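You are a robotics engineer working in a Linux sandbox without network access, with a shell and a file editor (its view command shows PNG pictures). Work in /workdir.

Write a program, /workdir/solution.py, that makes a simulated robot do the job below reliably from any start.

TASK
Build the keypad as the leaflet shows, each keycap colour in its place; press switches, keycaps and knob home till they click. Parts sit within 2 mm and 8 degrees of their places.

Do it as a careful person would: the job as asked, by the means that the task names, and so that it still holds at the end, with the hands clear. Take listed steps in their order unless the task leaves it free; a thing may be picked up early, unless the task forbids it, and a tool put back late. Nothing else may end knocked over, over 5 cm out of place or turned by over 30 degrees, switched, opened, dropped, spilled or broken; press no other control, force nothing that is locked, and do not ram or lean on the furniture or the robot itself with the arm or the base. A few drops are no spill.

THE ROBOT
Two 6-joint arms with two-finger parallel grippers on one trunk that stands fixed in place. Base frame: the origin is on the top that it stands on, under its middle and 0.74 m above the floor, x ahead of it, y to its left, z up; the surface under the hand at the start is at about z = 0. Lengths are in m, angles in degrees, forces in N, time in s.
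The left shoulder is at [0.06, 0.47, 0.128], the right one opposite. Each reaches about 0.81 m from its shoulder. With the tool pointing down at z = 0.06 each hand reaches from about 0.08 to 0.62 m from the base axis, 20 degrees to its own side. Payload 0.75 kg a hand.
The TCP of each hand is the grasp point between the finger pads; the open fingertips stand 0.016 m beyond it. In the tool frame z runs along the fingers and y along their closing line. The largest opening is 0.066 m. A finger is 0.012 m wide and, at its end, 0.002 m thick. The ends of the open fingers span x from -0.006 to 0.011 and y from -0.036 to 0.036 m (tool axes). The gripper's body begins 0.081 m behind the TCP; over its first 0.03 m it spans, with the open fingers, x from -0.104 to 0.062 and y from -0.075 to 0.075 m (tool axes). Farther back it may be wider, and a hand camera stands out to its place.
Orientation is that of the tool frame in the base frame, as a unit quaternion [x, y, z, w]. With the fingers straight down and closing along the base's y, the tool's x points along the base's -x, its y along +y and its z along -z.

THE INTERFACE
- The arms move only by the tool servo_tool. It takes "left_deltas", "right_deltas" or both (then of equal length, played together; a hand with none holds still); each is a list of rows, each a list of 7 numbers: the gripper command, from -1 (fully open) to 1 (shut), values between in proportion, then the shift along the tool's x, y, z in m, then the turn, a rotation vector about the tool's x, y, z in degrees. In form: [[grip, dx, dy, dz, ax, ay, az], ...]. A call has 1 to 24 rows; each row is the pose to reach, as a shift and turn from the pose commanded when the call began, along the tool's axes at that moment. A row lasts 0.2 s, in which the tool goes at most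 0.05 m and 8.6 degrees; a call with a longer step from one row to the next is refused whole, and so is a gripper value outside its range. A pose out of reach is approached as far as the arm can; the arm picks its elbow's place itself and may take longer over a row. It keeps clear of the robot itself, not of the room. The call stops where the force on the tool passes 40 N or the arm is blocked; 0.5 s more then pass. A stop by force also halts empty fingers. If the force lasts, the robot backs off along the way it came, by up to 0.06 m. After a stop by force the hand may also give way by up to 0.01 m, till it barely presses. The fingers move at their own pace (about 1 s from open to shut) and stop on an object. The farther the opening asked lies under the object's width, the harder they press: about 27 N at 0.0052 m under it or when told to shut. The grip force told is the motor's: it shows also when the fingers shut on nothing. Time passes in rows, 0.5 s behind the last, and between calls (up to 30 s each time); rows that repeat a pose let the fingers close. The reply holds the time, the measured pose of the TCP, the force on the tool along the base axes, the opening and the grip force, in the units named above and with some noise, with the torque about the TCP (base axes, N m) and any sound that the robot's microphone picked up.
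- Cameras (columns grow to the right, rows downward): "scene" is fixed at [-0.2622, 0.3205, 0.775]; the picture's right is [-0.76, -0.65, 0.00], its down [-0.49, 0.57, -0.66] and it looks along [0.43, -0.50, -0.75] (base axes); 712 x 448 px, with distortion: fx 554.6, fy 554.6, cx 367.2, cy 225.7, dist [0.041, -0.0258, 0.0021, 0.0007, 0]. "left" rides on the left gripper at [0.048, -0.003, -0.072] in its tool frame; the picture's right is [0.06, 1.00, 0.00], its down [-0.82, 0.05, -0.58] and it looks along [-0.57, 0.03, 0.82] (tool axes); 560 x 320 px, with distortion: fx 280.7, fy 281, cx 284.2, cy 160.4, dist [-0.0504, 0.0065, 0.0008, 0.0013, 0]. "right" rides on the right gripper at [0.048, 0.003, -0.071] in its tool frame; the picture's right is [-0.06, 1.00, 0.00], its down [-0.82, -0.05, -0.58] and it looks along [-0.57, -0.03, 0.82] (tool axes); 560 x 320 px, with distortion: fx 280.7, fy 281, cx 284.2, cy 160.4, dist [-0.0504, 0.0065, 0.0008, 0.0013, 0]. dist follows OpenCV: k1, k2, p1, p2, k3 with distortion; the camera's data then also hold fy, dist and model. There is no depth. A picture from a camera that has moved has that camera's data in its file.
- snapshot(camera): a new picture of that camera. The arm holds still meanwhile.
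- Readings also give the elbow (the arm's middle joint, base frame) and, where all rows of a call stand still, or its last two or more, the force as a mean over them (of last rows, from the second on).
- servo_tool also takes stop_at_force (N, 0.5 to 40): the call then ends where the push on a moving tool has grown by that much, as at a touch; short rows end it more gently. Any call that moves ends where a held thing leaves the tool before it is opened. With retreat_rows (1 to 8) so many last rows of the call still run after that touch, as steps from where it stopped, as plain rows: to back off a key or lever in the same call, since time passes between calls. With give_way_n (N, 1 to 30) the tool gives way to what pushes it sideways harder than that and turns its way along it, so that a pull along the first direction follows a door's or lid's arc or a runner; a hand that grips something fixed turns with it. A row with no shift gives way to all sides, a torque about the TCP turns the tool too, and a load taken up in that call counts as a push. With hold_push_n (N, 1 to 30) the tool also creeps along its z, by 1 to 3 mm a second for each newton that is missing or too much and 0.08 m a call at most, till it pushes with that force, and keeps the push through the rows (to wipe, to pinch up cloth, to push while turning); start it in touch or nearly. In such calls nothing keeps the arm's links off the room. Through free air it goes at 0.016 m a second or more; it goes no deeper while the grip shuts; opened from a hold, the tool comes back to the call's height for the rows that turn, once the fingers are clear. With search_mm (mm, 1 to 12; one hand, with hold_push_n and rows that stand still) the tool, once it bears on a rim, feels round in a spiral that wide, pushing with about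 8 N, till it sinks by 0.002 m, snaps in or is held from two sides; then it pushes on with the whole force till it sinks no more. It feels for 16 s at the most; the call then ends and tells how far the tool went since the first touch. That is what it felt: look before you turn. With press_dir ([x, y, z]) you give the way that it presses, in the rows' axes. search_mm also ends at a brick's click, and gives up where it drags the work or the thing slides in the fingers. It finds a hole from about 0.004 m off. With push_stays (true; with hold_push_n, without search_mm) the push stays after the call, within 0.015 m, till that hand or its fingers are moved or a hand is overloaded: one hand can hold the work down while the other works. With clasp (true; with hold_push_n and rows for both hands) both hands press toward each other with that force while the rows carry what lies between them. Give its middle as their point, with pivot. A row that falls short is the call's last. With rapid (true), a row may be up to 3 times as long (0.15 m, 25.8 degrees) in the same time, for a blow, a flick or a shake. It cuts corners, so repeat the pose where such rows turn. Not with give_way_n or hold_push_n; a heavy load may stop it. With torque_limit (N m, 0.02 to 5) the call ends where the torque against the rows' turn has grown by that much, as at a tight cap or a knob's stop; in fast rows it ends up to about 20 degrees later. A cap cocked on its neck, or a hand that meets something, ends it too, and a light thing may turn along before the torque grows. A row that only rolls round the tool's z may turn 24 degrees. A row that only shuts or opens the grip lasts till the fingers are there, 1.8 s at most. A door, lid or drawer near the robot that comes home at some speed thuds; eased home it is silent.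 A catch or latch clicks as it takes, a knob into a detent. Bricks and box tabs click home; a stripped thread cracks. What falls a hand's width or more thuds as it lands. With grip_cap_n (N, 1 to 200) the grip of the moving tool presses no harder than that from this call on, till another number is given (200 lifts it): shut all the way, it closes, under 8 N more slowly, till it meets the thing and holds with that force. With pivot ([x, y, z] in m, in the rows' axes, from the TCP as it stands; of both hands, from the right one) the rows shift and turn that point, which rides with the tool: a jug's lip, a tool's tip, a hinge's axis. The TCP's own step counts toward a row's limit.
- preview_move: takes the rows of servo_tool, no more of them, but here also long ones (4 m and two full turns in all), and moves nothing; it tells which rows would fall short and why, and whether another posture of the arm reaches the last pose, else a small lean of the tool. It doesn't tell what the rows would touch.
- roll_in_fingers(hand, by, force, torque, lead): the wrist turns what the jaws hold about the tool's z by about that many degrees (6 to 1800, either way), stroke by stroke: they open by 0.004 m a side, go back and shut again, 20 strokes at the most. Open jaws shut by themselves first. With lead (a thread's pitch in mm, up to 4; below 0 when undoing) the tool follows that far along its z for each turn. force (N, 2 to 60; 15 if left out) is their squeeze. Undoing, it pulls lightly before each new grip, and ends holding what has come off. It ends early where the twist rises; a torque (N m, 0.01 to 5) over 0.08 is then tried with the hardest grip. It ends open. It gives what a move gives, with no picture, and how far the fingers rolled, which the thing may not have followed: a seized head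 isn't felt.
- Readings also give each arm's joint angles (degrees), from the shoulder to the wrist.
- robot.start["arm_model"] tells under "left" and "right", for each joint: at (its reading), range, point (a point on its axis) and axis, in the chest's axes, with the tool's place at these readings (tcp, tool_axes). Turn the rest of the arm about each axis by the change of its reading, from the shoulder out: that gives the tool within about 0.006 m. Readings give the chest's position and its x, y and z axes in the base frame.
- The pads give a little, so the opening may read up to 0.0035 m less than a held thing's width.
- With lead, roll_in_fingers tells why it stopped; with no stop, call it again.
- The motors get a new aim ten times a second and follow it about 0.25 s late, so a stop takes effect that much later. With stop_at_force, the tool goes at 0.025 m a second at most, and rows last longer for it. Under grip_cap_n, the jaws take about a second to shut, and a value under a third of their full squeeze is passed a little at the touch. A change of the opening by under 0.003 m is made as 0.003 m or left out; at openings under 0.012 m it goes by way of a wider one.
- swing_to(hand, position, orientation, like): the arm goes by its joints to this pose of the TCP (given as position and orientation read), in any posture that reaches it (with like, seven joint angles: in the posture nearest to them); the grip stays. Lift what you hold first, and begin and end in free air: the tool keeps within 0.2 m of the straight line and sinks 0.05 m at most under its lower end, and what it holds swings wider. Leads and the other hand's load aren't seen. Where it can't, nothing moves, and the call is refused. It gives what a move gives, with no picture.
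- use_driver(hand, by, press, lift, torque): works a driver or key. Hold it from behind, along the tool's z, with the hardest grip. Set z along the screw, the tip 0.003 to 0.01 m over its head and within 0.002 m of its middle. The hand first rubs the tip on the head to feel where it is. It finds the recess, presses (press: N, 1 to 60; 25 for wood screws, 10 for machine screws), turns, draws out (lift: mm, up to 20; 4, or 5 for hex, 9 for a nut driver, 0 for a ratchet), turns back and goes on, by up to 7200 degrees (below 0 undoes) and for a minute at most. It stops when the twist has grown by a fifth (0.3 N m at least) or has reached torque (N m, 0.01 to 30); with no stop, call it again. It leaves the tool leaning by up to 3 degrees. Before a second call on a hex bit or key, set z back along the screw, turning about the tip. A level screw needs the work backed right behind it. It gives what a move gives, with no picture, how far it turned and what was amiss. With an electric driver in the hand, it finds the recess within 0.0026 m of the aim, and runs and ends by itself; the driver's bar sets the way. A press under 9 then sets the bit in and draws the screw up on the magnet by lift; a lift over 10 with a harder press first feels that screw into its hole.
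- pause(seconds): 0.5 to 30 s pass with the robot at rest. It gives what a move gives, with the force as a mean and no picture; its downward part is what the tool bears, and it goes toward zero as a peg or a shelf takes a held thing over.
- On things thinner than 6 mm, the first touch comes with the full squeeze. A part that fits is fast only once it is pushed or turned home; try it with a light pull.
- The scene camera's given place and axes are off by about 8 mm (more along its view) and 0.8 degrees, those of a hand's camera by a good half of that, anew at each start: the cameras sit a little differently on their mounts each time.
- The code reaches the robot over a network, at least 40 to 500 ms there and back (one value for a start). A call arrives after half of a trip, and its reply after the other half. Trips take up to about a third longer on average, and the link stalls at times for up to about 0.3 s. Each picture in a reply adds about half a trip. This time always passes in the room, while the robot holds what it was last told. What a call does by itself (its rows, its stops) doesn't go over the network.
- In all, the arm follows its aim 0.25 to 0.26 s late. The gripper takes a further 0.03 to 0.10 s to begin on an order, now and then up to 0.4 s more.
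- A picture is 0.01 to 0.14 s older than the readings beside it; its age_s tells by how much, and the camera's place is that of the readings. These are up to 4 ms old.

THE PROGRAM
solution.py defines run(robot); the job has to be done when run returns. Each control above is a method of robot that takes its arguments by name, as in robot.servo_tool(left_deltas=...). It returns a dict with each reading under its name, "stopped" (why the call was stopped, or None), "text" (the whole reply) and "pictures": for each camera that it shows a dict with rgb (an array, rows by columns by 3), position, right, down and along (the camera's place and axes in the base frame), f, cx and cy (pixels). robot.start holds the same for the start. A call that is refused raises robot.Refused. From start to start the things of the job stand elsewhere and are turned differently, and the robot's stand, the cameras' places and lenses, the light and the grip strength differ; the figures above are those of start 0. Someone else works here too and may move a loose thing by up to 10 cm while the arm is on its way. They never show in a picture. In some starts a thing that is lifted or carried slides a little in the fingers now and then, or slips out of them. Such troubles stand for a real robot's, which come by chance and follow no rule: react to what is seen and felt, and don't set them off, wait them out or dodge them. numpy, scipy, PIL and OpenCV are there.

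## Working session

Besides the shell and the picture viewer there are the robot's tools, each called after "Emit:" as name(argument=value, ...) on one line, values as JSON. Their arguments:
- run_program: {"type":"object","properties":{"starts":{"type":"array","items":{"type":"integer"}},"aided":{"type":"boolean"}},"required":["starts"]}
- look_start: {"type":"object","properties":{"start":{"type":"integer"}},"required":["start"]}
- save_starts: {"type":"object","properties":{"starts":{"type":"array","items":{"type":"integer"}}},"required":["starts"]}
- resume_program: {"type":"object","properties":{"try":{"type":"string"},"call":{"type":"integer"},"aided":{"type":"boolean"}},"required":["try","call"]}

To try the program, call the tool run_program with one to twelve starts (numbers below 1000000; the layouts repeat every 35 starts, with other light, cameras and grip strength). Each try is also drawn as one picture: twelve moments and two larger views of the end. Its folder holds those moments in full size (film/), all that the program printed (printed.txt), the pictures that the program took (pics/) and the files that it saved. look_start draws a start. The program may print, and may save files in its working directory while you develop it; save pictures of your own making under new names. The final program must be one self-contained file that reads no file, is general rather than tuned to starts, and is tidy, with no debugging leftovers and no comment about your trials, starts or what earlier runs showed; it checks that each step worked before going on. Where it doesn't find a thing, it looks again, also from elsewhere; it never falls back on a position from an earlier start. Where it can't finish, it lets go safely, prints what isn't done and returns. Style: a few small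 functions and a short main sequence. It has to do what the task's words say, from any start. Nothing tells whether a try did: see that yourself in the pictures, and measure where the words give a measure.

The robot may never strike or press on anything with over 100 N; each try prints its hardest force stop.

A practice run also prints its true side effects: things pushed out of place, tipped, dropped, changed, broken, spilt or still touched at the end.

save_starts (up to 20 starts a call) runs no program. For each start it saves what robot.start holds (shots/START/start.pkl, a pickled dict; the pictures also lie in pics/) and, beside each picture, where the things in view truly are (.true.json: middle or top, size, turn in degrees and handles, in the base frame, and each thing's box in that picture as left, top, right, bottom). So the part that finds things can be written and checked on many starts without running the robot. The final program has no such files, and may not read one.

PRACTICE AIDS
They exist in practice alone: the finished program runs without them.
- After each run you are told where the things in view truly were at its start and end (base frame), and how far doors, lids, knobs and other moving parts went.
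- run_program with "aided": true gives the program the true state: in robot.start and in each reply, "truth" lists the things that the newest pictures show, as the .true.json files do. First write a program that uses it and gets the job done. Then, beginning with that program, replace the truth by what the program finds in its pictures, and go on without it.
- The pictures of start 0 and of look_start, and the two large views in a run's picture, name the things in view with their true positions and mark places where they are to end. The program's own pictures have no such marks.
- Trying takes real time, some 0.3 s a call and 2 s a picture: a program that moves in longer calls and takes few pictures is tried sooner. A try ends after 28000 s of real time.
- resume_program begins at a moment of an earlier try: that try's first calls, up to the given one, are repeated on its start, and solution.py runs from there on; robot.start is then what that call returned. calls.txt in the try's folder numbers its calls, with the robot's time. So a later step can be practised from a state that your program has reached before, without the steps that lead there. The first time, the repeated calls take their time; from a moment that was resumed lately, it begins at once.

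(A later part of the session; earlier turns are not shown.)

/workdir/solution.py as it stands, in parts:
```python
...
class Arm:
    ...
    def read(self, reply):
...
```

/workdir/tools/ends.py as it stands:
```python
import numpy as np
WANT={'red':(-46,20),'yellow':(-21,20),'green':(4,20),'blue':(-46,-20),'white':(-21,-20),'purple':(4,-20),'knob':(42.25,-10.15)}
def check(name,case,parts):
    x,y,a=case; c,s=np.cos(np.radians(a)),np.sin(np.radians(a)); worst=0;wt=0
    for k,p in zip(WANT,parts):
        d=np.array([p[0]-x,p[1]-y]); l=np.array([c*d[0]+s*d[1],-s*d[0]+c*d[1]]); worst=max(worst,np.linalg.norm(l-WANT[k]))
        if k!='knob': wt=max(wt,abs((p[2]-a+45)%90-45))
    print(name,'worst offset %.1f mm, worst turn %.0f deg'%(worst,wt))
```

View /workdir/out/m.png

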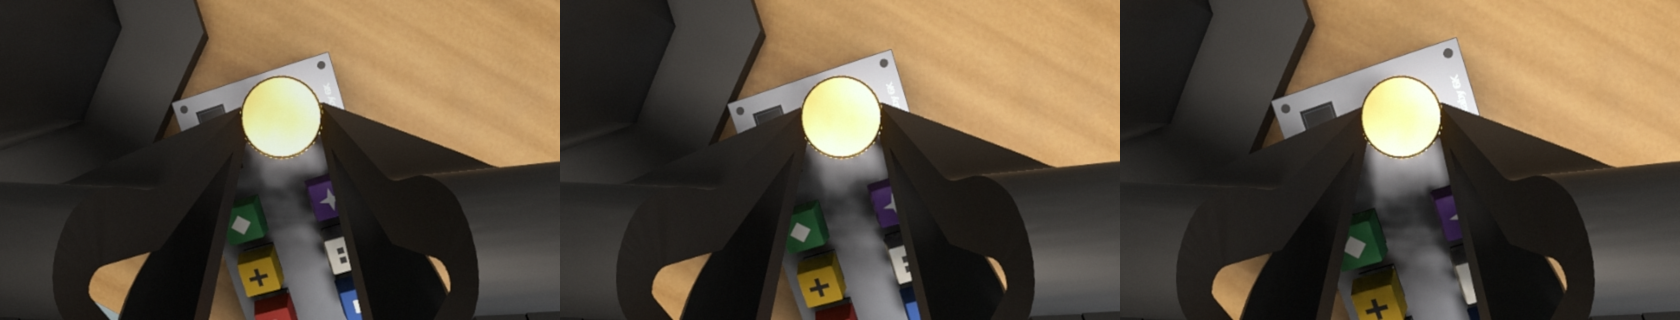

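Emit:
run_program(starts=[424,425,426,427,428,429,430,431,432,433,434])

```text
start 424: the program ran to its end; ended at 753 s after 509 calls; force stops 0; side effects: none; picture: runs/051_start424/film.png
truly, at the start (base frame, m): keypad case middle [0.245, -0.143, 0.016], turned -174.0 degrees; key switch middle [0.145, -0.132, 0.008], turned 104.0 degrees; red keycap middle [0.371, -0.085, 0.005], turned 107.0 degrees; key switch middle [0.442, -0.039, 0.008], turned -109.0 degrees; yellow keycap middle [0.386, -0.3, 0.005], turned 136.0 degrees; key switch middle [0.332, 0.159, 0.008], turned 39.0 degrees; green keycap middle [0.236, -0.267, 0.005], turned 65.0 degrees; key switch middle [0.318, 0.067, 0.008], turned 138.0 degrees; blue keycap middle [0.346, -0.157, 0.005], turned -160.0 degrees; key switch middle [0.178, -0.009, 0.008], turned 60.0 degrees; white keycap middle [0.367, -0.236, 0.005], turned -140.0 degrees; key switch middle [0.256, -0.042, 0.008], turned -96.0 degrees; purple keycap middle [0.445, -0.288, 0.005], turned 18.0 degrees; volume knob middle [0.379, -0.426, 0.008], turned 175.0 degrees; gold cover plate middle [0.423, 0.51, 0.014], turned -88.0 degrees; cover rest middle [0.423, 0.51, 0.006], turned -90.0 degrees
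truly, at the end (base frame, m): keypad case middle [0.245, -0.142, 0.016], turned -174.0 degrees; key switch middle [0.268, -0.16, 0.021], turned 6.0 degrees; red keycap middle [0.293, -0.157, 0.03], turned 97.0 degrees; key switch middle [0.289, -0.117, 0.021], turned 96.0 degrees; yellow keycap middle [0.268, -0.16, 0.03], turned 97.0 degrees; key switch middle [0.239, -0.123, 0.021], turned -174.0 degrees; green keycap middle [0.243, -0.163, 0.03], turned 7.0 degrees; key switch middle [0.264, -0.12, 0.021], turned 6.0 degrees; blue keycap middle [0.289, -0.117, 0.03], turned -84.0 degrees; key switch middle [0.243, -0.163, 0.021], turned 6.0 degrees; white keycap middle [0.264, -0.12, 0.03], turned -173.0 degrees; key switch middle [0.293, -0.157, 0.021], turned -173.0 degrees; purple keycap middle [0.239, -0.123, 0.03], turned -83.0 degrees; volume knob middle [0.202, -0.137, 0.029], turned -132.0 degrees; clock base middle [0.303, 0.51, 0.024], turned -90.0 degrees; gold cover plate middle [0.423, 0.51, 0.014], turned -88.0 degrees

start 425: the program ran to its end; ended at 785 s after 465 calls; force stops 0; side effects: none; picture: runs/051_start425/film.png
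truly, at the start (base frame, m): keypad case middle [0.25, -0.167, 0.016], turned 83.0 degrees; key switch middle [0.329, 0.013, 0.008], turned 25.0 degrees; red keycap middle [0.128, -0.349, 0.005], turned 149.0 degrees; key switch middle [0.158, -0.079, 0.008], turned -89.0 degrees; yellow keycap middle [0.333, -0.216, 0.005], turned 8.0 degrees; key switch middle [0.142, 0.059, 0.008], turned 22.0 degrees; green keycap middle [0.276, -0.326, 0.005], turned -9.0 degrees; key switch middle [0.429, -0.012, 0.008], turned -11.0 degrees; blue keycap middle [0.423, -0.27, 0.005], turned -100.0 degrees; key switch middle [0.353, -0.037, 0.008], turned -152.0 degrees; white keycap middle [0.333, -0.286, 0.005], turned -78.0 degrees; key switch middle [0.237, -0.066, 0.008], turned -178.0 degrees; purple keycap middle [0.204, -0.266, 0.005], turned -153.0 degrees; volume knob middle [0.367, -0.413, 0.008], turned 144.0 degrees; keypad leaflet middle [0.563, -0.079, 0.133], turned -88.0 degrees; blue timer module middle [0.283, 0.26, 0.006], turned -82.0 degrees
truly, at the end (base frame, m): keypad case middle [0.25, -0.167, 0.016], turned 83.0 degrees; key switch middle [0.23, -0.161, 0.021], turned 82.0 degrees; red keycap middle [0.224, -0.21, 0.03], turned 173.0 degrees; key switch middle [0.224, -0.21, 0.021], turned -98.0 degrees; yellow keycap middle [0.227, -0.186, 0.03], turned 83.0 degrees; key switch middle [0.27, -0.166, 0.021], turned 82.0 degrees; green keycap middle [0.23, -0.161, 0.03], turned 83.0 degrees; key switch middle [0.267, -0.191, 0.021], turned 172.0 degrees; blue keycap middle [0.264, -0.215, 0.03], turned -97.0 degrees; key switch middle [0.264, -0.215, 0.021], turned -98.0 degrees; white keycap middle [0.267, -0.191, 0.03], turned -7.0 degrees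; key switch middle [0.227, -0.186, 0.021], turned 172.0 degrees; purple keycap middle [0.27, -0.166, 0.03], turned -97.0 degrees; volume knob middle [0.265, -0.127, 0.029], turned -178.0 degrees; black sleeve middle [0.338, 0.335, 0.01], turned 90.0 degrees; brass thumb nut middle [0.395, 0.33, 0.007], turned -90.0 degrees

start 426: the program ran to its end; ended at 1305 s after 929 calls; force stops 0; side effects: none; picture: runs/051_start426/film.png
truly, at the start (base frame, m): keypad case middle [0.374, 0.036, 0.016], turned 178.0 degrees; key switch middle [0.175, -0.205, 0.008], turned -177.0 degrees; red keycap middle [0.333, -0.422, 0.005], turned 144.0 degrees; key switch middle [0.216, -0.094, 0.008], turned -8.0 degrees; yellow keycap middle [0.33, -0.236, 0.005], turned -22.0 degrees; key switch middle [0.261, -0.127, 0.008], turned 159.0 degrees; green keycap middle [0.291, -0.337, 0.005], turned -22.0 degrees; key switch middle [0.323, -0.046, 0.008], turned -23.0 degrees; blue keycap middle [0.218, -0.487, 0.005], turned 40.0 degrees; key switch middle [0.345, -0.101, 0.008], turned -102.0 degrees; white keycap middle [0.351, -0.332, 0.005], turned 140.0 degrees; key switch middle [0.188, -0.059, 0.008], turned 42.0 degrees; purple keycap middle [0.094, -0.278, 0.005], turned -178.0 degrees; volume knob middle [0.292, -0.174, 0.008], turned -109.0 degrees; gold cover plate middle [0.423, 0.46, 0.014], turned -88.0 degrees; cover rest middle [0.423, 0.46, 0.006], turned -90.0 degrees
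truly, at the end (base frame, m): keypad case middle [0.373, 0.035, 0.016], turned 178.0 degrees; key switch middle [0.37, 0.055, 0.021], turned -1.0 degrees; red keycap middle [0.419, 0.014, 0.03], turned -2.0 degrees; yellow keycap middle [0.394, 0.014, 0.03], turned 88.0 degrees; key switch middle [0.42, 0.054, 0.021], turned 179.0 degrees; green keycap middle [0.369, 0.015, 0.03], turned 88.0 degrees; key switch middle [0.369, 0.015, 0.021], turned -2.0 degrees; blue keycap middle [0.42, 0.054, 0.03], turned -92.0 degrees; key switch middle [0.395, 0.054, 0.021], turned -92.0 degrees; white keycap middle [0.395, 0.054, 0.03], turned -91.0 degrees; purple keycap middle [0.37, 0.055, 0.03], turned 178.0 degrees; volume knob middle [0.332, 0.047, 0.029], turned 55.0 degrees; black sleeve middle [0.388, 0.285, 0.01], turned 90.0 degrees; brass thumb nut middle [0.445, 0.28, 0.007], turned -90.0 degrees; black sleeve middle [0.388, 0.23, 0.01], turned 90.0 degrees; blue timer module middle [0.333, 0.21, 0.006], turned -82.0 degrees

start 427: the program ran to its end; ended at 852 s after 561 calls; force stops 0; side effects: none; picture: runs/051_start427/film.png
truly, at the start (base frame, m): keypad case middle [0.23, -0.033, 0.016], turned 24.0 degrees; key switch middle [0.344, -0.126, 0.008], turned 140.0 degrees; red keycap middle [0.048, -0.328, 0.005], turned -12.0 degrees; key switch middle [0.118, -0.073, 0.008], turned -127.0 degrees; yellow keycap middle [0.275, -0.219, 0.005], turned -88.0 degrees; key switch middle [0.25, -0.143, 0.008], turned 64.0 degrees; green keycap middle [0.327, -0.288, 0.005], turned 149.0 degrees; key switch middle [0.214, -0.251, 0.008], turned 41.0 degrees; blue keycap middle [0.293, -0.345, 0.005], turned -116.0 degrees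; key switch middle [0.372, 0.088, 0.008], turned 148.0 degrees; white keycap middle [0.251, -0.337, 0.005], turned 169.0 degrees; key switch middle [0.244, 0.064, 0.008], turned 137.0 degrees; purple keycap middle [0.225, -0.436, 0.005], turned -151.0 degrees; volume knob middle [0.077, -0.204, 0.008], turned 108.0 degrees; clock leaflet middle [0.517, 0.51, 0.133], turned -90.0 degrees; gold cover plate middle [0.323, 0.51, 0.014], turned -88.0 degrees
truly, at the end (base frame, m): keypad case middle [0.23, -0.034, 0.016], turned 25.0 degrees; key switch middle [0.18, -0.035, 0.021], turned -155.0 degrees; red keycap middle [0.18, -0.035, 0.03], turned 25.0 degrees; yellow keycap middle [0.203, -0.024, 0.03], turned -156.0 degrees; key switch middle [0.203, -0.024, 0.021], turned 25.0 degrees; green keycap middle [0.225, -0.014, 0.03], turned 115.0 degrees; key switch middle [0.225, -0.014, 0.021], turned 25.0 degrees; blue keycap middle [0.197, -0.071, 0.03], turned -65.0 degrees; key switch middle [0.219, -0.061, 0.021], turned -66.0 degrees; white keycap middle [0.219, -0.061, 0.03], turned -156.0 degrees; key switch middle [0.197, -0.071, 0.021], turned -155.0 degrees; purple keycap middle [0.242, -0.05, 0.03], turned -155.0 degrees; volume knob middle [0.272, -0.025, 0.029], turned -168.0 degrees; clock leaflet middle [0.517, 0.51, 0.133], turned -90.0 degrees; brass thumb nut middle [0.345, 0.33, 0.007], turned -90.0 degrees; keypad leaflet middle [0.509, -0.125, 0.133], turned -87.0 degrees

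start 428: the program ran to its end; ended at 895 s after 578 calls; force stops 0; side effects: none; picture: runs/051_start428/film.png
truly, at the start (base frame, m): keypad case middle [0.27, -0.119, 0.016], turned 11.0 degrees; key switch middle [0.405, -0.135, 0.008], turned 125.0 degrees; red keycap middle [0.146, -0.15, 0.005], turned -146.0 degrees; key switch middle [0.41, -0.077, 0.008], turned 125.0 degrees; yellow keycap middle [0.311, -0.44, 0.005], turned 119.0 degrees; key switch middle [0.382, -0.014, 0.008], turned -92.0 degrees; green keycap middle [0.405, -0.374, 0.005], turned 47.0 degrees; key switch middle [0.368, -0.054, 0.008], turned -8.0 degrees; blue keycap middle [0.179, -0.529, 0.005], turned -14.0 degrees; key switch middle [0.351, -0.252, 0.008], turned 85.0 degrees; white keycap middle [0.309, -0.275, 0.005], turned -77.0 degrees; key switch middle [0.29, 0.033, 0.008], turned -118.0 degrees; purple keycap middle [0.111, -0.103, 0.005], turned 31.0 degrees; volume knob middle [0.21, -0.241, 0.008], turned -31.0 degrees; gold cover plate middle [0.373, 0.46, 0.014], turned -88.0 degrees; cover rest middle [0.373, 0.46, 0.006], turned -90.0 degrees
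truly, at the end (base frame, m): keypad case middle [0.27, -0.12, 0.016], turned 11.0 degrees; key switch middle [0.245, -0.104, 0.021], turned 100.0 degrees; red keycap middle [0.221, -0.109, 0.03], turned -79.0 degrees; yellow keycap middle [0.245, -0.104, 0.03], turned 101.0 degrees; key switch middle [0.277, -0.138, 0.021], turned 101.0 degrees; green keycap middle [0.27, -0.099, 0.03], turned 11.0 degrees; blue keycap middle [0.228, -0.148, 0.03], turned 102.0 degrees; key switch middle [0.221, -0.109, 0.021], turned -169.0 degrees; white keycap middle [0.253, -0.143, 0.03], turned -79.0 degrees; key switch middle [0.253, -0.143, 0.021], turned -169.0 degrees; purple keycap middle [0.277, -0.138, 0.03], turned 12.0 degrees; volume knob middle [0.313, -0.121, 0.029], turned -34.0 degrees; black sleeve middle [0.338, 0.285, 0.01], turned 90.0 degrees; clock leaflet middle [0.567, 0.46, 0.133], turned -90.0 degrees; brass thumb nut middle [0.395, 0.28, 0.007], turned -90.0 degrees; black sleeve middle [0.338, 0.23, 0.01], turned 90.0 degrees

start 429: the program ran to its end; ended at 840 s after 537 calls; force stops 0; side effects: none; picture: runs/051_start429/film.png
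truly, at the start (base frame, m): keypad case middle [0.172, -0.239, 0.016], turned 81.0 degrees; key switch middle [0.439, 0.054, 0.008], turned -95.0 degrees; red keycap middle [0.295, -0.304, 0.005], turned -165.0 degrees; key switch middle [0.067, 0.113, 0.008], turned -126.0 degrees; yellow keycap middle [0.331, -0.275, 0.005], turned 0.0 degrees; key switch middle [0.197, -0.076, 0.008], turned 41.0 degrees; green keycap middle [0.312, -0.383, 0.005], turned 29.0 degrees; key switch middle [0.279, -0.203, 0.008], turned -158.0 degrees; blue keycap middle [0.399, -0.281, 0.005], turned -135.0 degrees; key switch middle [0.243, 0.026, 0.008], turned -18.0 degrees; white keycap middle [0.215, -0.438, 0.005], turned 62.0 degrees; key switch middle [0.362, -0.082, 0.008], turned 57.0 degrees; purple keycap middle [0.324, -0.232, 0.005], turned -172.0 degrees; volume knob middle [0.288, -0.119, 0.008], turned -14.0 degrees; gold cover plate middle [0.373, 0.51, 0.014], turned -88.0 degrees; cover rest middle [0.373, 0.51, 0.006], turned -90.0 degrees
truly, at the end (base frame, m): keypad case middle [0.172, -0.24, 0.016], turned 80.0 degrees; red keycap middle [0.144, -0.282, 0.03], turned -100.0 degrees; key switch middle [0.192, -0.239, 0.021], turned -99.0 degrees; yellow keycap middle [0.148, -0.257, 0.03], turned 80.0 degrees; green keycap middle [0.153, -0.232, 0.03], turned 81.0 degrees; blue keycap middle [0.184, -0.288, 0.03], turned -99.0 degrees; white keycap middle [0.188, -0.264, 0.03], turned 170.0 degrees; key switch middle [0.153, -0.232, 0.021], turned 80.0 degrees; purple keycap middle [0.192, -0.239, 0.03], turned -99.0 degrees; volume knob middle [0.189, -0.2, 0.029], turned -6.0 degrees; gold cover plate middle [0.373, 0.51, 0.014], turned -88.0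 degrees; cover rest middle [0.373, 0.51, 0.006], turned -90.0 degrees; clock base middle [0.253, 0.51, 0.024], turned -90.0 degrees; controller chip middle [0.223, 0.335, 0.004], turned -85.0 degrees; clock leaflet middle [0.567, 0.51, 0.133], turned -90.0 degrees; blue timer module middle [0.283, 0.26, 0.006], turned -82.0 degrees

start 430: the program ran to its end; ended at 606 s after 457 calls; force stops 0; side effects: none; picture: runs/051_start430/film.png
truly, at the start (base frame, m): keypad case middle [0.276, -0.117, 0.016], turned 20.0 degrees; key switch middle [0.38, -0.088, 0.008], turned -156.0 degrees; red keycap middle [0.285, -0.373, 0.005], turned 144.0 degrees; key switch middle [0.317, 0.031, 0.008], turned -173.0 degrees; yellow keycap middle [0.273, -0.457, 0.005], turned -30.0 degrees; key switch middle [0.467, -0.051, 0.008], turned -112.0 degrees; green keycap middle [0.418, -0.138, 0.005], turned -105.0 degrees; key switch middle [0.251, -0.014, 0.008], turned 37.0 degrees; blue keycap middle [0.319, -0.218, 0.005], turned -91.0 degrees; key switch middle [0.144, 0.053, 0.008], turned -106.0 degrees; white keycap middle [0.145, -0.214, 0.005], turned -141.0 degrees; key switch middle [0.326, -0.026, 0.008], turned 39.0 degrees; purple keycap middle [0.469, -0.212, 0.005], turned 16.0 degrees; volume knob middle [0.387, 0.016, 0.008], turned 62.0 degrees; keypad leaflet middle [0.601, -0.173, 0.133], turned -90.0 degrees; red power module middle [0.273, 0.26, 0.008], turned -96.0 degrees
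truly, at the end (base frame, m): keypad case middle [0.276, -0.117, 0.016], turned 20.0 degrees; key switch middle [0.226, -0.114, 0.021], turned -70.0 degrees; red keycap middle [0.226, -0.114, 0.03], turned -160.0 degrees; key switch middle [0.239, -0.152, 0.021], turned -161.0 degrees; yellow keycap middle [0.249, -0.106, 0.03], turned 20.0 degrees; key switch middle [0.263, -0.143, 0.021], turned 110.0 degrees; green keycap middle [0.273, -0.097, 0.03], turned -160.0 degrees; key switch middle [0.249, -0.106, 0.021], turned 20.0 degrees; blue keycap middle [0.239, -0.152, 0.03], turned -70.0 degrees; key switch middle [0.286, -0.135, 0.021], turned -69.0 degrees; white keycap middle [0.263, -0.143, 0.03], turned -160.0 degrees; key switch middle [0.273, -0.097, 0.021], turned 21.0 degrees; purple keycap middle [0.286, -0.135, 0.03], turned -160.0 degrees; volume knob middle [0.319, -0.112, 0.029], turned -101.0 degrees; round buzzer middle [0.333, 0.335, 0.006], turned -90.0 degrees; black sleeve middle [0.388, 0.335, 0.01], turned 90.0 degrees

start 431: the program ran to its end; ended at 661 s after 496 calls; force stops 0; side effects: none; picture: runs/051_start431/film.png
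truly, at the start (base frame, m): keypad case middle [0.337, -0.03, 0.016], turned -98.0 degrees; key switch middle [0.161, -0.176, 0.008], turned -149.0 degrees; red keycap middle [0.234, -0.158, 0.005], turned 59.0 degrees; key switch middle [0.247, 0.139, 0.008], turned 72.0 degrees; yellow keycap middle [0.386, -0.203, 0.005], turned 138.0 degrees; key switch middle [0.215, 0.072, 0.008], turned 88.0 degrees; green keycap middle [0.18, -0.375, 0.005], turned -17.0 degrees; key switch middle [0.385, 0.123, 0.008], turned -78.0 degrees; blue keycap middle [0.174, -0.083, 0.005], turned 141.0 degrees; key switch middle [0.175, 0.07, 0.008], turned -137.0 degrees; white keycap middle [0.188, -0.219, 0.005], turned 62.0 degrees; key switch middle [0.249, 0.055, 0.008], turned -10.0 degrees; purple keycap middle [0.238, -0.338, 0.005], turned 160.0 degrees; volume knob middle [0.333, -0.281, 0.008], turned 2.0 degrees; blue timer module middle [0.283, 0.26, 0.006], turned -82.0 degrees; red power module middle [0.223, 0.26, 0.008], turned -96.0 degrees
truly, at the end (base frame, m): keypad case middle [0.336, -0.03, 0.016], turned -98.0 degrees; key switch middle [0.316, -0.031, 0.021], turned -97.0 degrees; red keycap middle [0.362, 0.012, 0.03], turned -98.0 degrees; key switch middle [0.359, -0.012, 0.021], turned 172.0 degrees; yellow keycap middle [0.359, -0.012, 0.03], turned 172.0 degrees; key switch middle [0.355, -0.037, 0.021], turned 83.0 degrees; green keycap middle [0.355, -0.037, 0.03], turned 172.0 degrees; key switch middle [0.323, 0.018, 0.021], turned -98.0 degrees; blue keycap middle [0.323, 0.018, 0.03], turned 79.0 degrees; key switch middle [0.319, -0.007, 0.021], turned 82.0 degrees; white keycap middle [0.319, -0.007, 0.03], turned 82.0 degrees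; key switch middle [0.362, 0.012, 0.021], turned -8.0 degrees; purple keycap middle [0.316, -0.031, 0.03], turned 173.0 degrees; volume knob middle [0.32, -0.07, 0.029], turned 25.0 degrees; black sleeve middle [0.338, 0.28, 0.01], turned 90.0 degrees; blue timer module middle [0.283, 0.26, 0.006], turned -82.0 degrees

start 432: the program ran to its end; ended at 880 s after 662 calls; force stops 0; side effects: none; picture: runs/051_start432/film.png
truly, at the start (base frame, m): keypad case middle [0.404, -0.307, 0.016], turned 102.0 degrees; key switch middle [0.249, -0.22, 0.008], turned 45.0 degrees; red keycap middle [0.294, -0.482, 0.005], turned -144.0 degrees; key switch middle [0.303, -0.189, 0.008], turned 77.0 degrees; yellow keycap middle [0.379, -0.086, 0.005], turned 126.0 degrees; key switch middle [0.301, 0.086, 0.008], turned 127.0 degrees; green keycap middle [0.251, -0.486, 0.005], turned 119.0 degrees; key switch middle [0.439, 0.089, 0.008], turned 50.0 degrees; blue keycap middle [0.278, -0.35, 0.005], turned -14.0 degrees; key switch middle [0.294, 0.132, 0.008], turned -172.0 degrees; white keycap middle [0.16, -0.108, 0.005], turned -40.0 degrees; key switch middle [0.287, -0.097, 0.008], turned 86.0 degrees; purple keycap middle [0.355, -0.189, 0.005], turned -174.0 degrees; volume knob middle [0.178, -0.277, 0.008], turned -80.0 degrees; gold cover plate middle [0.423, 0.46, 0.014], turned -88.0 degrees; cover rest middle [0.423, 0.46, 0.006], turned -90.0 degrees
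truly, at the end (base frame, m): keypad case middle [0.403, -0.307, 0.016], turned 102.0 degrees; key switch middle [0.393, -0.356, 0.021], turned 12.0 degrees; red keycap middle [0.393, -0.356, 0.03], turned -168.0 degrees; key switch middle [0.388, -0.332, 0.021], turned 101.0 degrees; yellow keycap middle [0.388, -0.332, 0.03], turned -168.0 degrees; green keycap middle [0.383, -0.307, 0.03], turned -168.0 degrees; key switch middle [0.422, -0.299, 0.021], turned -168.0 degrees; blue keycap middle [0.432, -0.348, 0.03], turned 12.0 degrees; key switch middle [0.427, -0.324, 0.021], turned 102.0 degrees; white keycap middle [0.427, -0.324, 0.03], turned -168.0 degrees; key switch middle [0.383, -0.307, 0.021], turned 101.0 degrees; purple keycap middle [0.422, -0.299, 0.03], turned -78.0 degrees; volume knob middle [0.404, -0.264, 0.029], turned 56.0 degrees; round buzzer middle [0.333, 0.285, 0.006], turned -90.0 degrees; controller chip middle [0.273, 0.285, 0.004], turned -85.0 degrees; black sleeve middle [0.388, 0.23, 0.01], turned 90.0 degrees

start 433: the program ran to its end; ended at 701 s after 566 calls; force stops 0; side effects: none; picture: runs/051_start433/film.png
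truly, at the start (base frame, m): keypad case middle [0.215, -0.334, 0.016], turned -36.0 degrees; key switch middle [0.105, -0.045, 0.008], turned -143.0 degrees; red keycap middle [0.412, -0.25, 0.005], turned 19.0 degrees; key switch middle [0.374, -0.209, 0.008], turned 0.0 degrees; yellow keycap middle [0.24, -0.14, 0.005], turned -131.0 degrees; key switch middle [0.265, -0.03, 0.008], turned -113.0 degrees; green keycap middle [0.319, -0.425, 0.005], turned -142.0 degrees; key switch middle [0.331, 0.163, 0.008], turned 81.0 degrees; blue keycap middle [0.208, -0.047, 0.005], turned 135.0 degrees; key switch middle [0.241, 0.073, 0.008], turned 177.0 degrees; white keycap middle [0.321, -0.145, 0.005], turned 76.0 degrees; key switch middle [0.3, 0.026, 0.008], turned -75.0 degrees; purple keycap middle [0.364, -0.103, 0.005], turned 108.0 degrees; volume knob middle [0.312, -0.075, 0.008], turned -34.0 degrees; clock leaflet middle [0.567, 0.51, 0.133], turned -90.0 degrees; gold cover plate middle [0.373, 0.51, 0.014], turned -88.0 degrees
truly, at the end (base frame, m): keypad case middle [0.214, -0.334, 0.016], turned -35.0 degrees; red keycap middle [0.188, -0.291, 0.03], turned -35.0 degrees; yellow keycap middle [0.208, -0.306, 0.03], turned 145.0 degrees; key switch middle [0.188, -0.291, 0.021], turned -125.0 degrees; green keycap middle [0.229, -0.32, 0.03], turned 145.0 degrees; key switch middle [0.206, -0.353, 0.021], turned 55.0 degrees; blue keycap middle [0.165, -0.324, 0.03], turned 144.0 degrees; white keycap middle [0.185, -0.339, 0.03], turned 55.0 degrees; key switch middle [0.165, -0.324, 0.021], turned 54.0 degrees; purple keycap middle [0.206, -0.353, 0.03], turned 55.0 degrees; volume knob middle [0.242, -0.367, 0.029], turned -55.0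 degrees; gold cover plate middle [0.373, 0.51, 0.014], turned -88.0 degrees; cover rest middle [0.373, 0.51, 0.006], turned -90.0 degrees; black sleeve middle [0.338, 0.335, 0.01], turned 90.0 degrees; round buzzer middle [0.283, 0.335, 0.006], turned -90.0 degrees; brass thumb nut middle [0.395, 0.33, 0.007], turned -90.0 degrees

start 434: the program ran to its end; ended at 945 s after 577 calls; force stops 0; side effects: none; picture: runs/051_start434/film.png
truly, at the start (base frame, m): keypad case middle [0.203, -0.093, 0.016], turned -88.0 degrees; key switch middle [0.255, 0.032, 0.008], turned -76.0 degrees; red keycap middle [0.345, -0.154, 0.005], turned 176.0 degrees; key switch middle [0.297, -0.235, 0.008], turned 56.0 degrees; yellow keycap middle [0.293, -0.013, 0.005], turned -123.0 degrees; key switch middle [0.176, 0.091, 0.008], turned 127.0 degrees; green keycap middle [0.269, -0.403, 0.005], turned -165.0 degrees; key switch middle [0.245, -0.269, 0.008], turned 5.0 degrees; blue keycap middle [0.188, -0.244, 0.005], turned 49.0 degrees; key switch middle [0.1, 0.039, 0.008], turned -134.0 degrees; white keycap middle [0.325, -0.088, 0.005], turned -134.0 degrees; key switch middle [0.085, -0.052, 0.008], turned 55.0 degrees; purple keycap middle [0.089, -0.106, 0.005], turned 157.0 degrees; volume knob middle [0.164, -0.311, 0.008], turned 5.0 degrees; keypad leaflet middle [0.516, -0.219, 0.133], turned -93.0 degrees; blue timer module middle [0.233, 0.26, 0.006], turned -82.0 degrees
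truly, at the end (base frame, m): keypad case middle [0.203, -0.094, 0.016], turned -88.0 degrees; red keycap middle [0.221, -0.047, 0.03], turned -177.0 degrees; yellow keycap middle [0.222, -0.072, 0.03], turned -89.0 degrees; key switch middle [0.181, -0.048, 0.021], turned -178.0 degrees; green keycap middle [0.223, -0.097, 0.03], turned -88.0 degrees; key switch middle [0.221, -0.047, 0.021], turned 92.0 degrees; blue keycap middle [0.181, -0.048, 0.03], turned 92.0 degrees; white keycap middle [0.182, -0.073, 0.03], turned -88.0 degrees; purple keycap middle [0.183, -0.098, 0.03], turned 93.0 degrees; volume knob middle [0.194, -0.136, 0.029], turned 10.0 degrees; clock leaflet middle [0.517, 0.51, 0.133], turned -90.0 degrees; black sleeve middle [0.288, 0.28, 0.01], turned 90.0 degrees; brass thumb nut middle [0.345, 0.27, 0.007], turned -90.0 degrees; keypad leaflet middle [0.516, -0.219, 0.133], turned -93.0 degrees
```

```bash
cd /workdir && cmp solution.py /tmp/final_v3.py && cmp solution.py runs/051_start434/solution.py && echo same; for d in runs/051_*; do echo "$d: $(wc -c < $d/printed.txt) $(head -c 300 $d/printed.txt)"; done; python - <<'E'
exec(open('/workdir/tools/ends.py').read())
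check(424,(245,-142,-174),[(293,-157,97),(268,-160,97),(243,-163,7),(289,-117,-84),(264,-120,-173),(239,-123,-83),(202,-137,0)])
check(425,(250,-167,83),[(224,-210,173),(227,-186,83),(230,-161,83),(264,-215,-97),(267,-191,-7),(270,-166,-97),(265,-127,0)])
check(426,(373,35,178),[(419,14,-2),(394,14,88),(369,15,88),(420,54,-92),(395,54,-91),(370,55,178),(332,47,0)])
check(427,(230,-34,25),[(180,-35,25),(203,-24,-156),(225,-14,115),(197,-71,-65),(219,-61,-156),(242,-50,-155),(272,-25,0)])
check(428,(270,-120,11),[(221,-109,-79),(245,-104,101),(270,-99,11),(228,-148,102),(253,-143,-79),(277,-138,12),(313,-121,0)])
check(429,(172,-240,80),[(144,-282,-100),(148,-257,80),(153,-232,81),(184,-288,-99),(188,-264,170),(192,-239,-99),(189,-200,0)])
check(430,(276,-117,20),[(226,-114,-160),(249,-106,20),(273,-97,-160),(239,-152,-70),(263,-143,-160),(286,-135,-160),(319,-112,0)])
check(431,(336,-30,-98),[(362,12,-98),(359,-12,172),(355,-37,172),(323,18,79),(319,-7,82),(316,-31,173),(320,-70,0)])
check(432,(403,-307,102),[(393,-356,-168),(388,-332,-168),(383,-307,-168),(432,-348,12),(427,-324,-168),(422,-299,-78),(404,-264,0)])
check(433,(214,-334,-35),[(188,-291,-35),(208,-306,145),(229,-320,145),(165,-324,144),(185,-339,55),(206,-353,55),(242,-367,0)])
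check(434,(203,-94,-88),[(221,-47,-177),(222,-72,-89),(223,-97,-88),(181,-48,92),(182,-73,-88),(183,-98,93),(194,-136,0)])
import glob,cv2,os
for run,out in (('051_start426','m1'),('049_start405','m2')):
    f=sorted(glob.glob(f'runs/{run}/pics/*.png'),key=lambda x:int(os.path.basename(x).split('_')[0]))
    print(run,len(f))
    ims=[]
    for x in f:
        im=cv2.resize(cv2.imread(x)[0:250,120:440],(128,100),interpolation=cv2.INTER_AREA); cv2.putText(im,os.path.basename(x).split('_')[0],(2,96),0,0.35,(0,255,255),1); ims.append(im)
    while len(ims)%15: ims.append(np.zeros_like(ims[0]))
    cv2.imwrite(f'out/{out}.png',np.vstack([np.hstack(ims[i:i+15]) for i in range(0,len(ims),15)]))
E
```

```text
same
runs/051_start424: 0 
runs/051_start425: 0 
runs/051_start426: 0 
runs/051_start427: 0 
runs/051_start428: 0 
runs/051_start429: 0 
runs/051_start430: 0 
runs/051_start431: 0 
runs/051_start432: 0 
runs/051_start433: 0 
runs/051_start434: 0 
424 worst offset 0.7 mm, worst turn 1 deg
425 worst offset 0.8 mm, worst turn 0 deg
426 worst offset 1.0 mm, worst turn 1 deg
427 worst offset 0.9 mm, worst turn 1 deg
428 worst offset 1.1 mm, worst turn 1 deg
429 worst offset 0.8 mm, worst turn 1 deg
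430 worst offset 0.8 mm, worst turn 0 deg
431 worst offset 0.8 mm, worst turn 3 deg
432 worst offset 0.6 mm, worst turn 0 deg
433 worst offset 0.9 mm, worst turn 1 deg
434 worst offset 0.8 mm, worst turn 1 deg
051_start426 187
049_start405 164
```

View /workdir/out/m1.png

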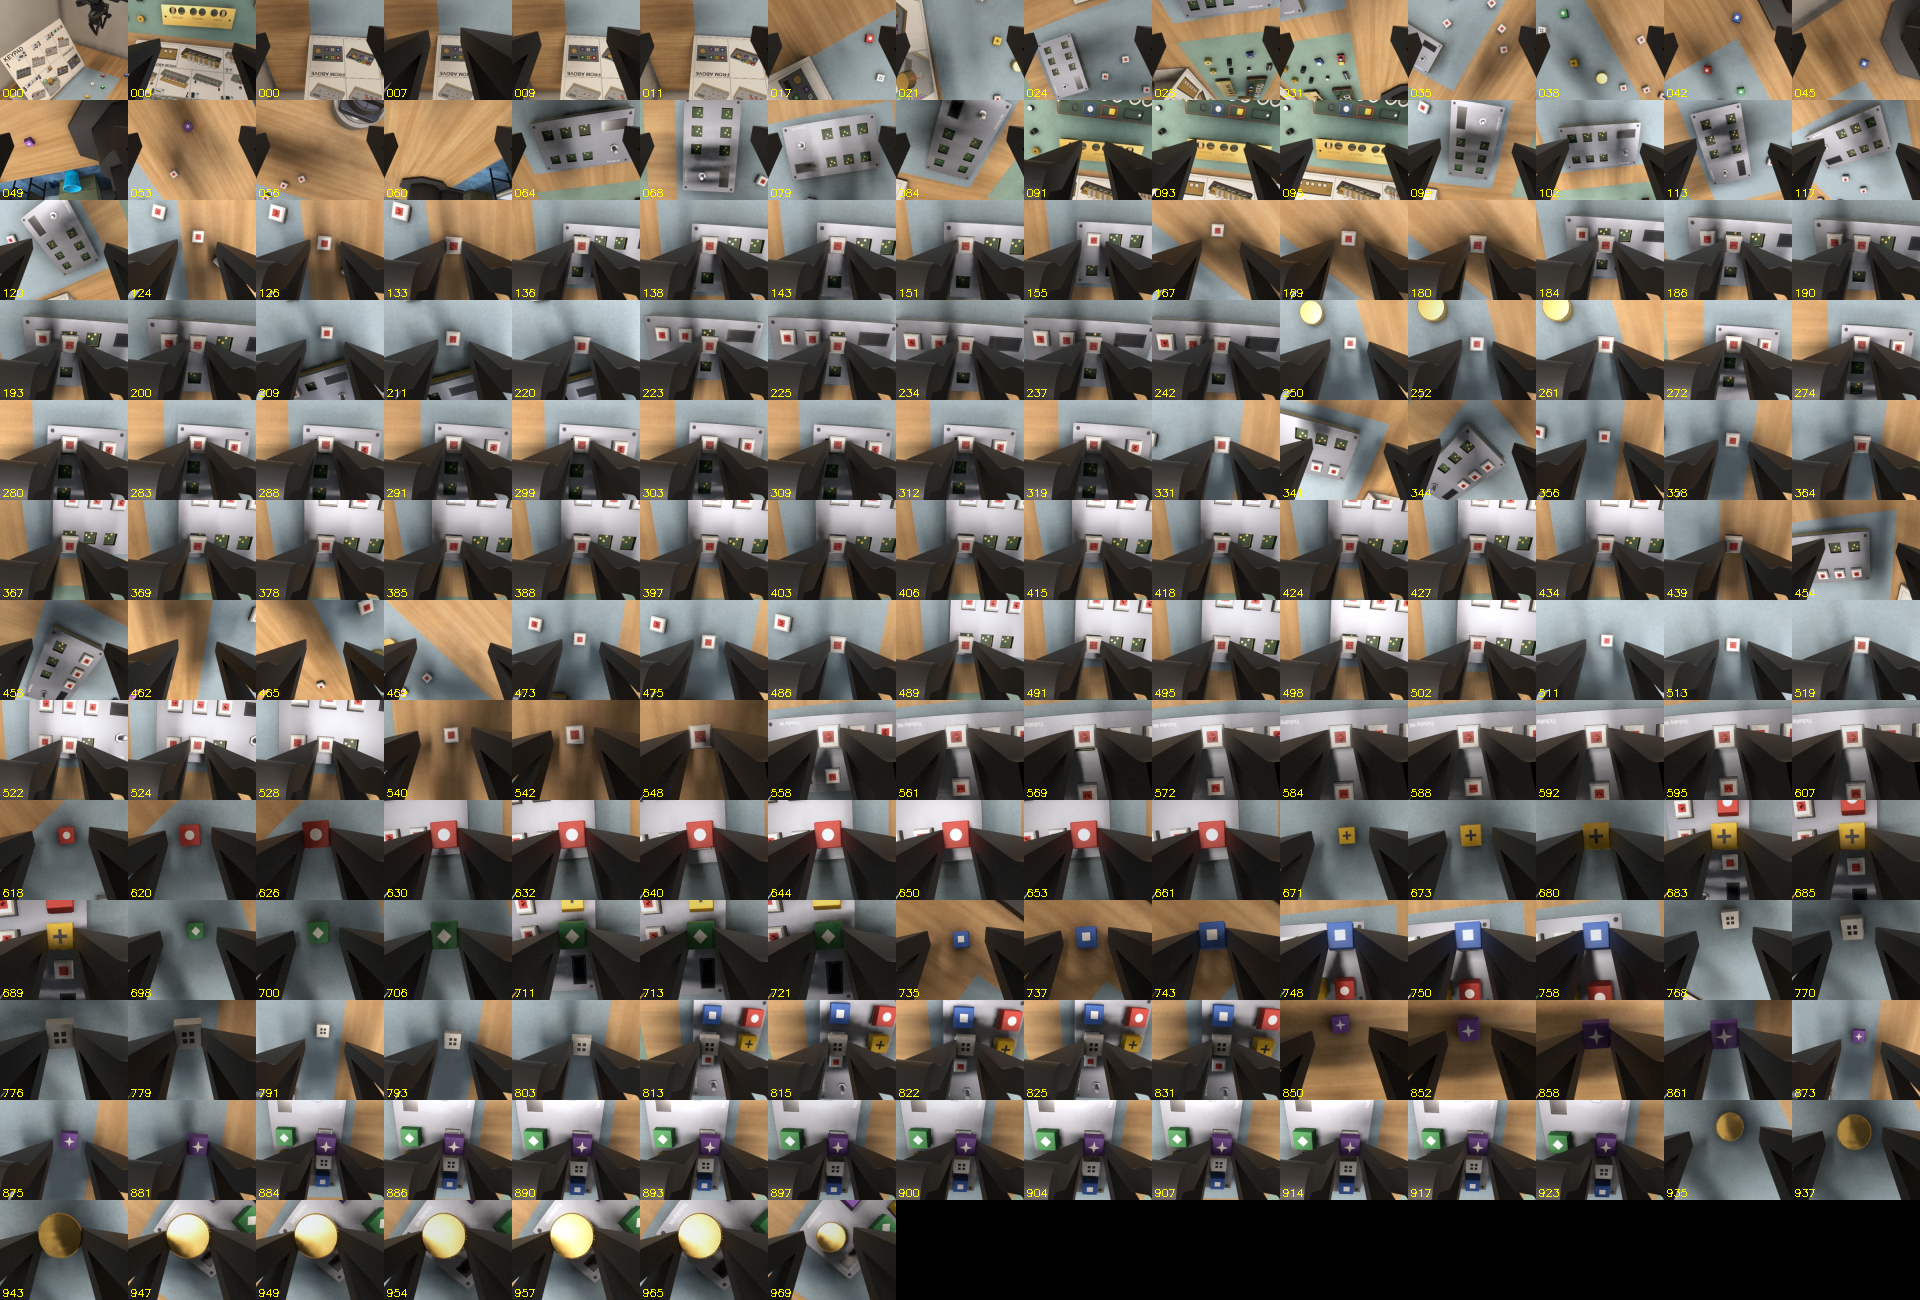

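View /workdir/out/m2.png

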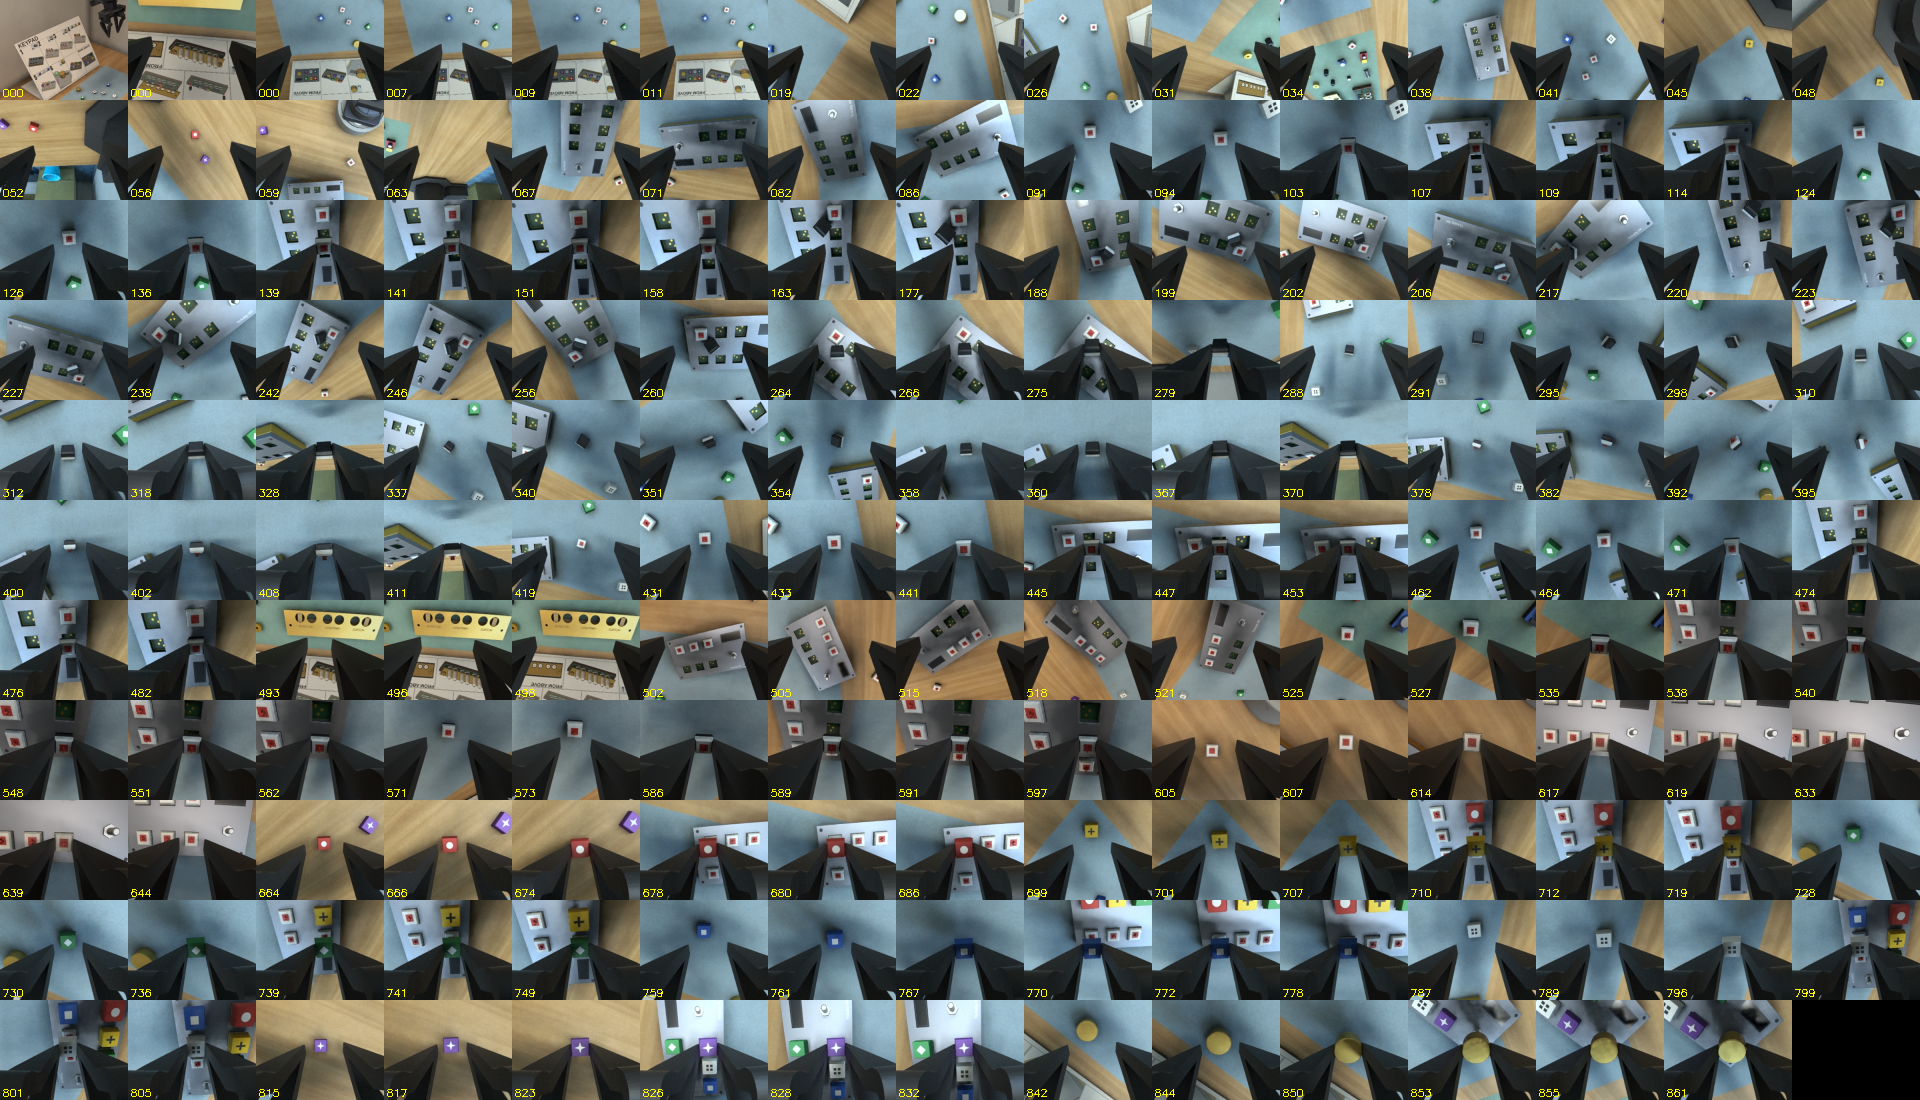

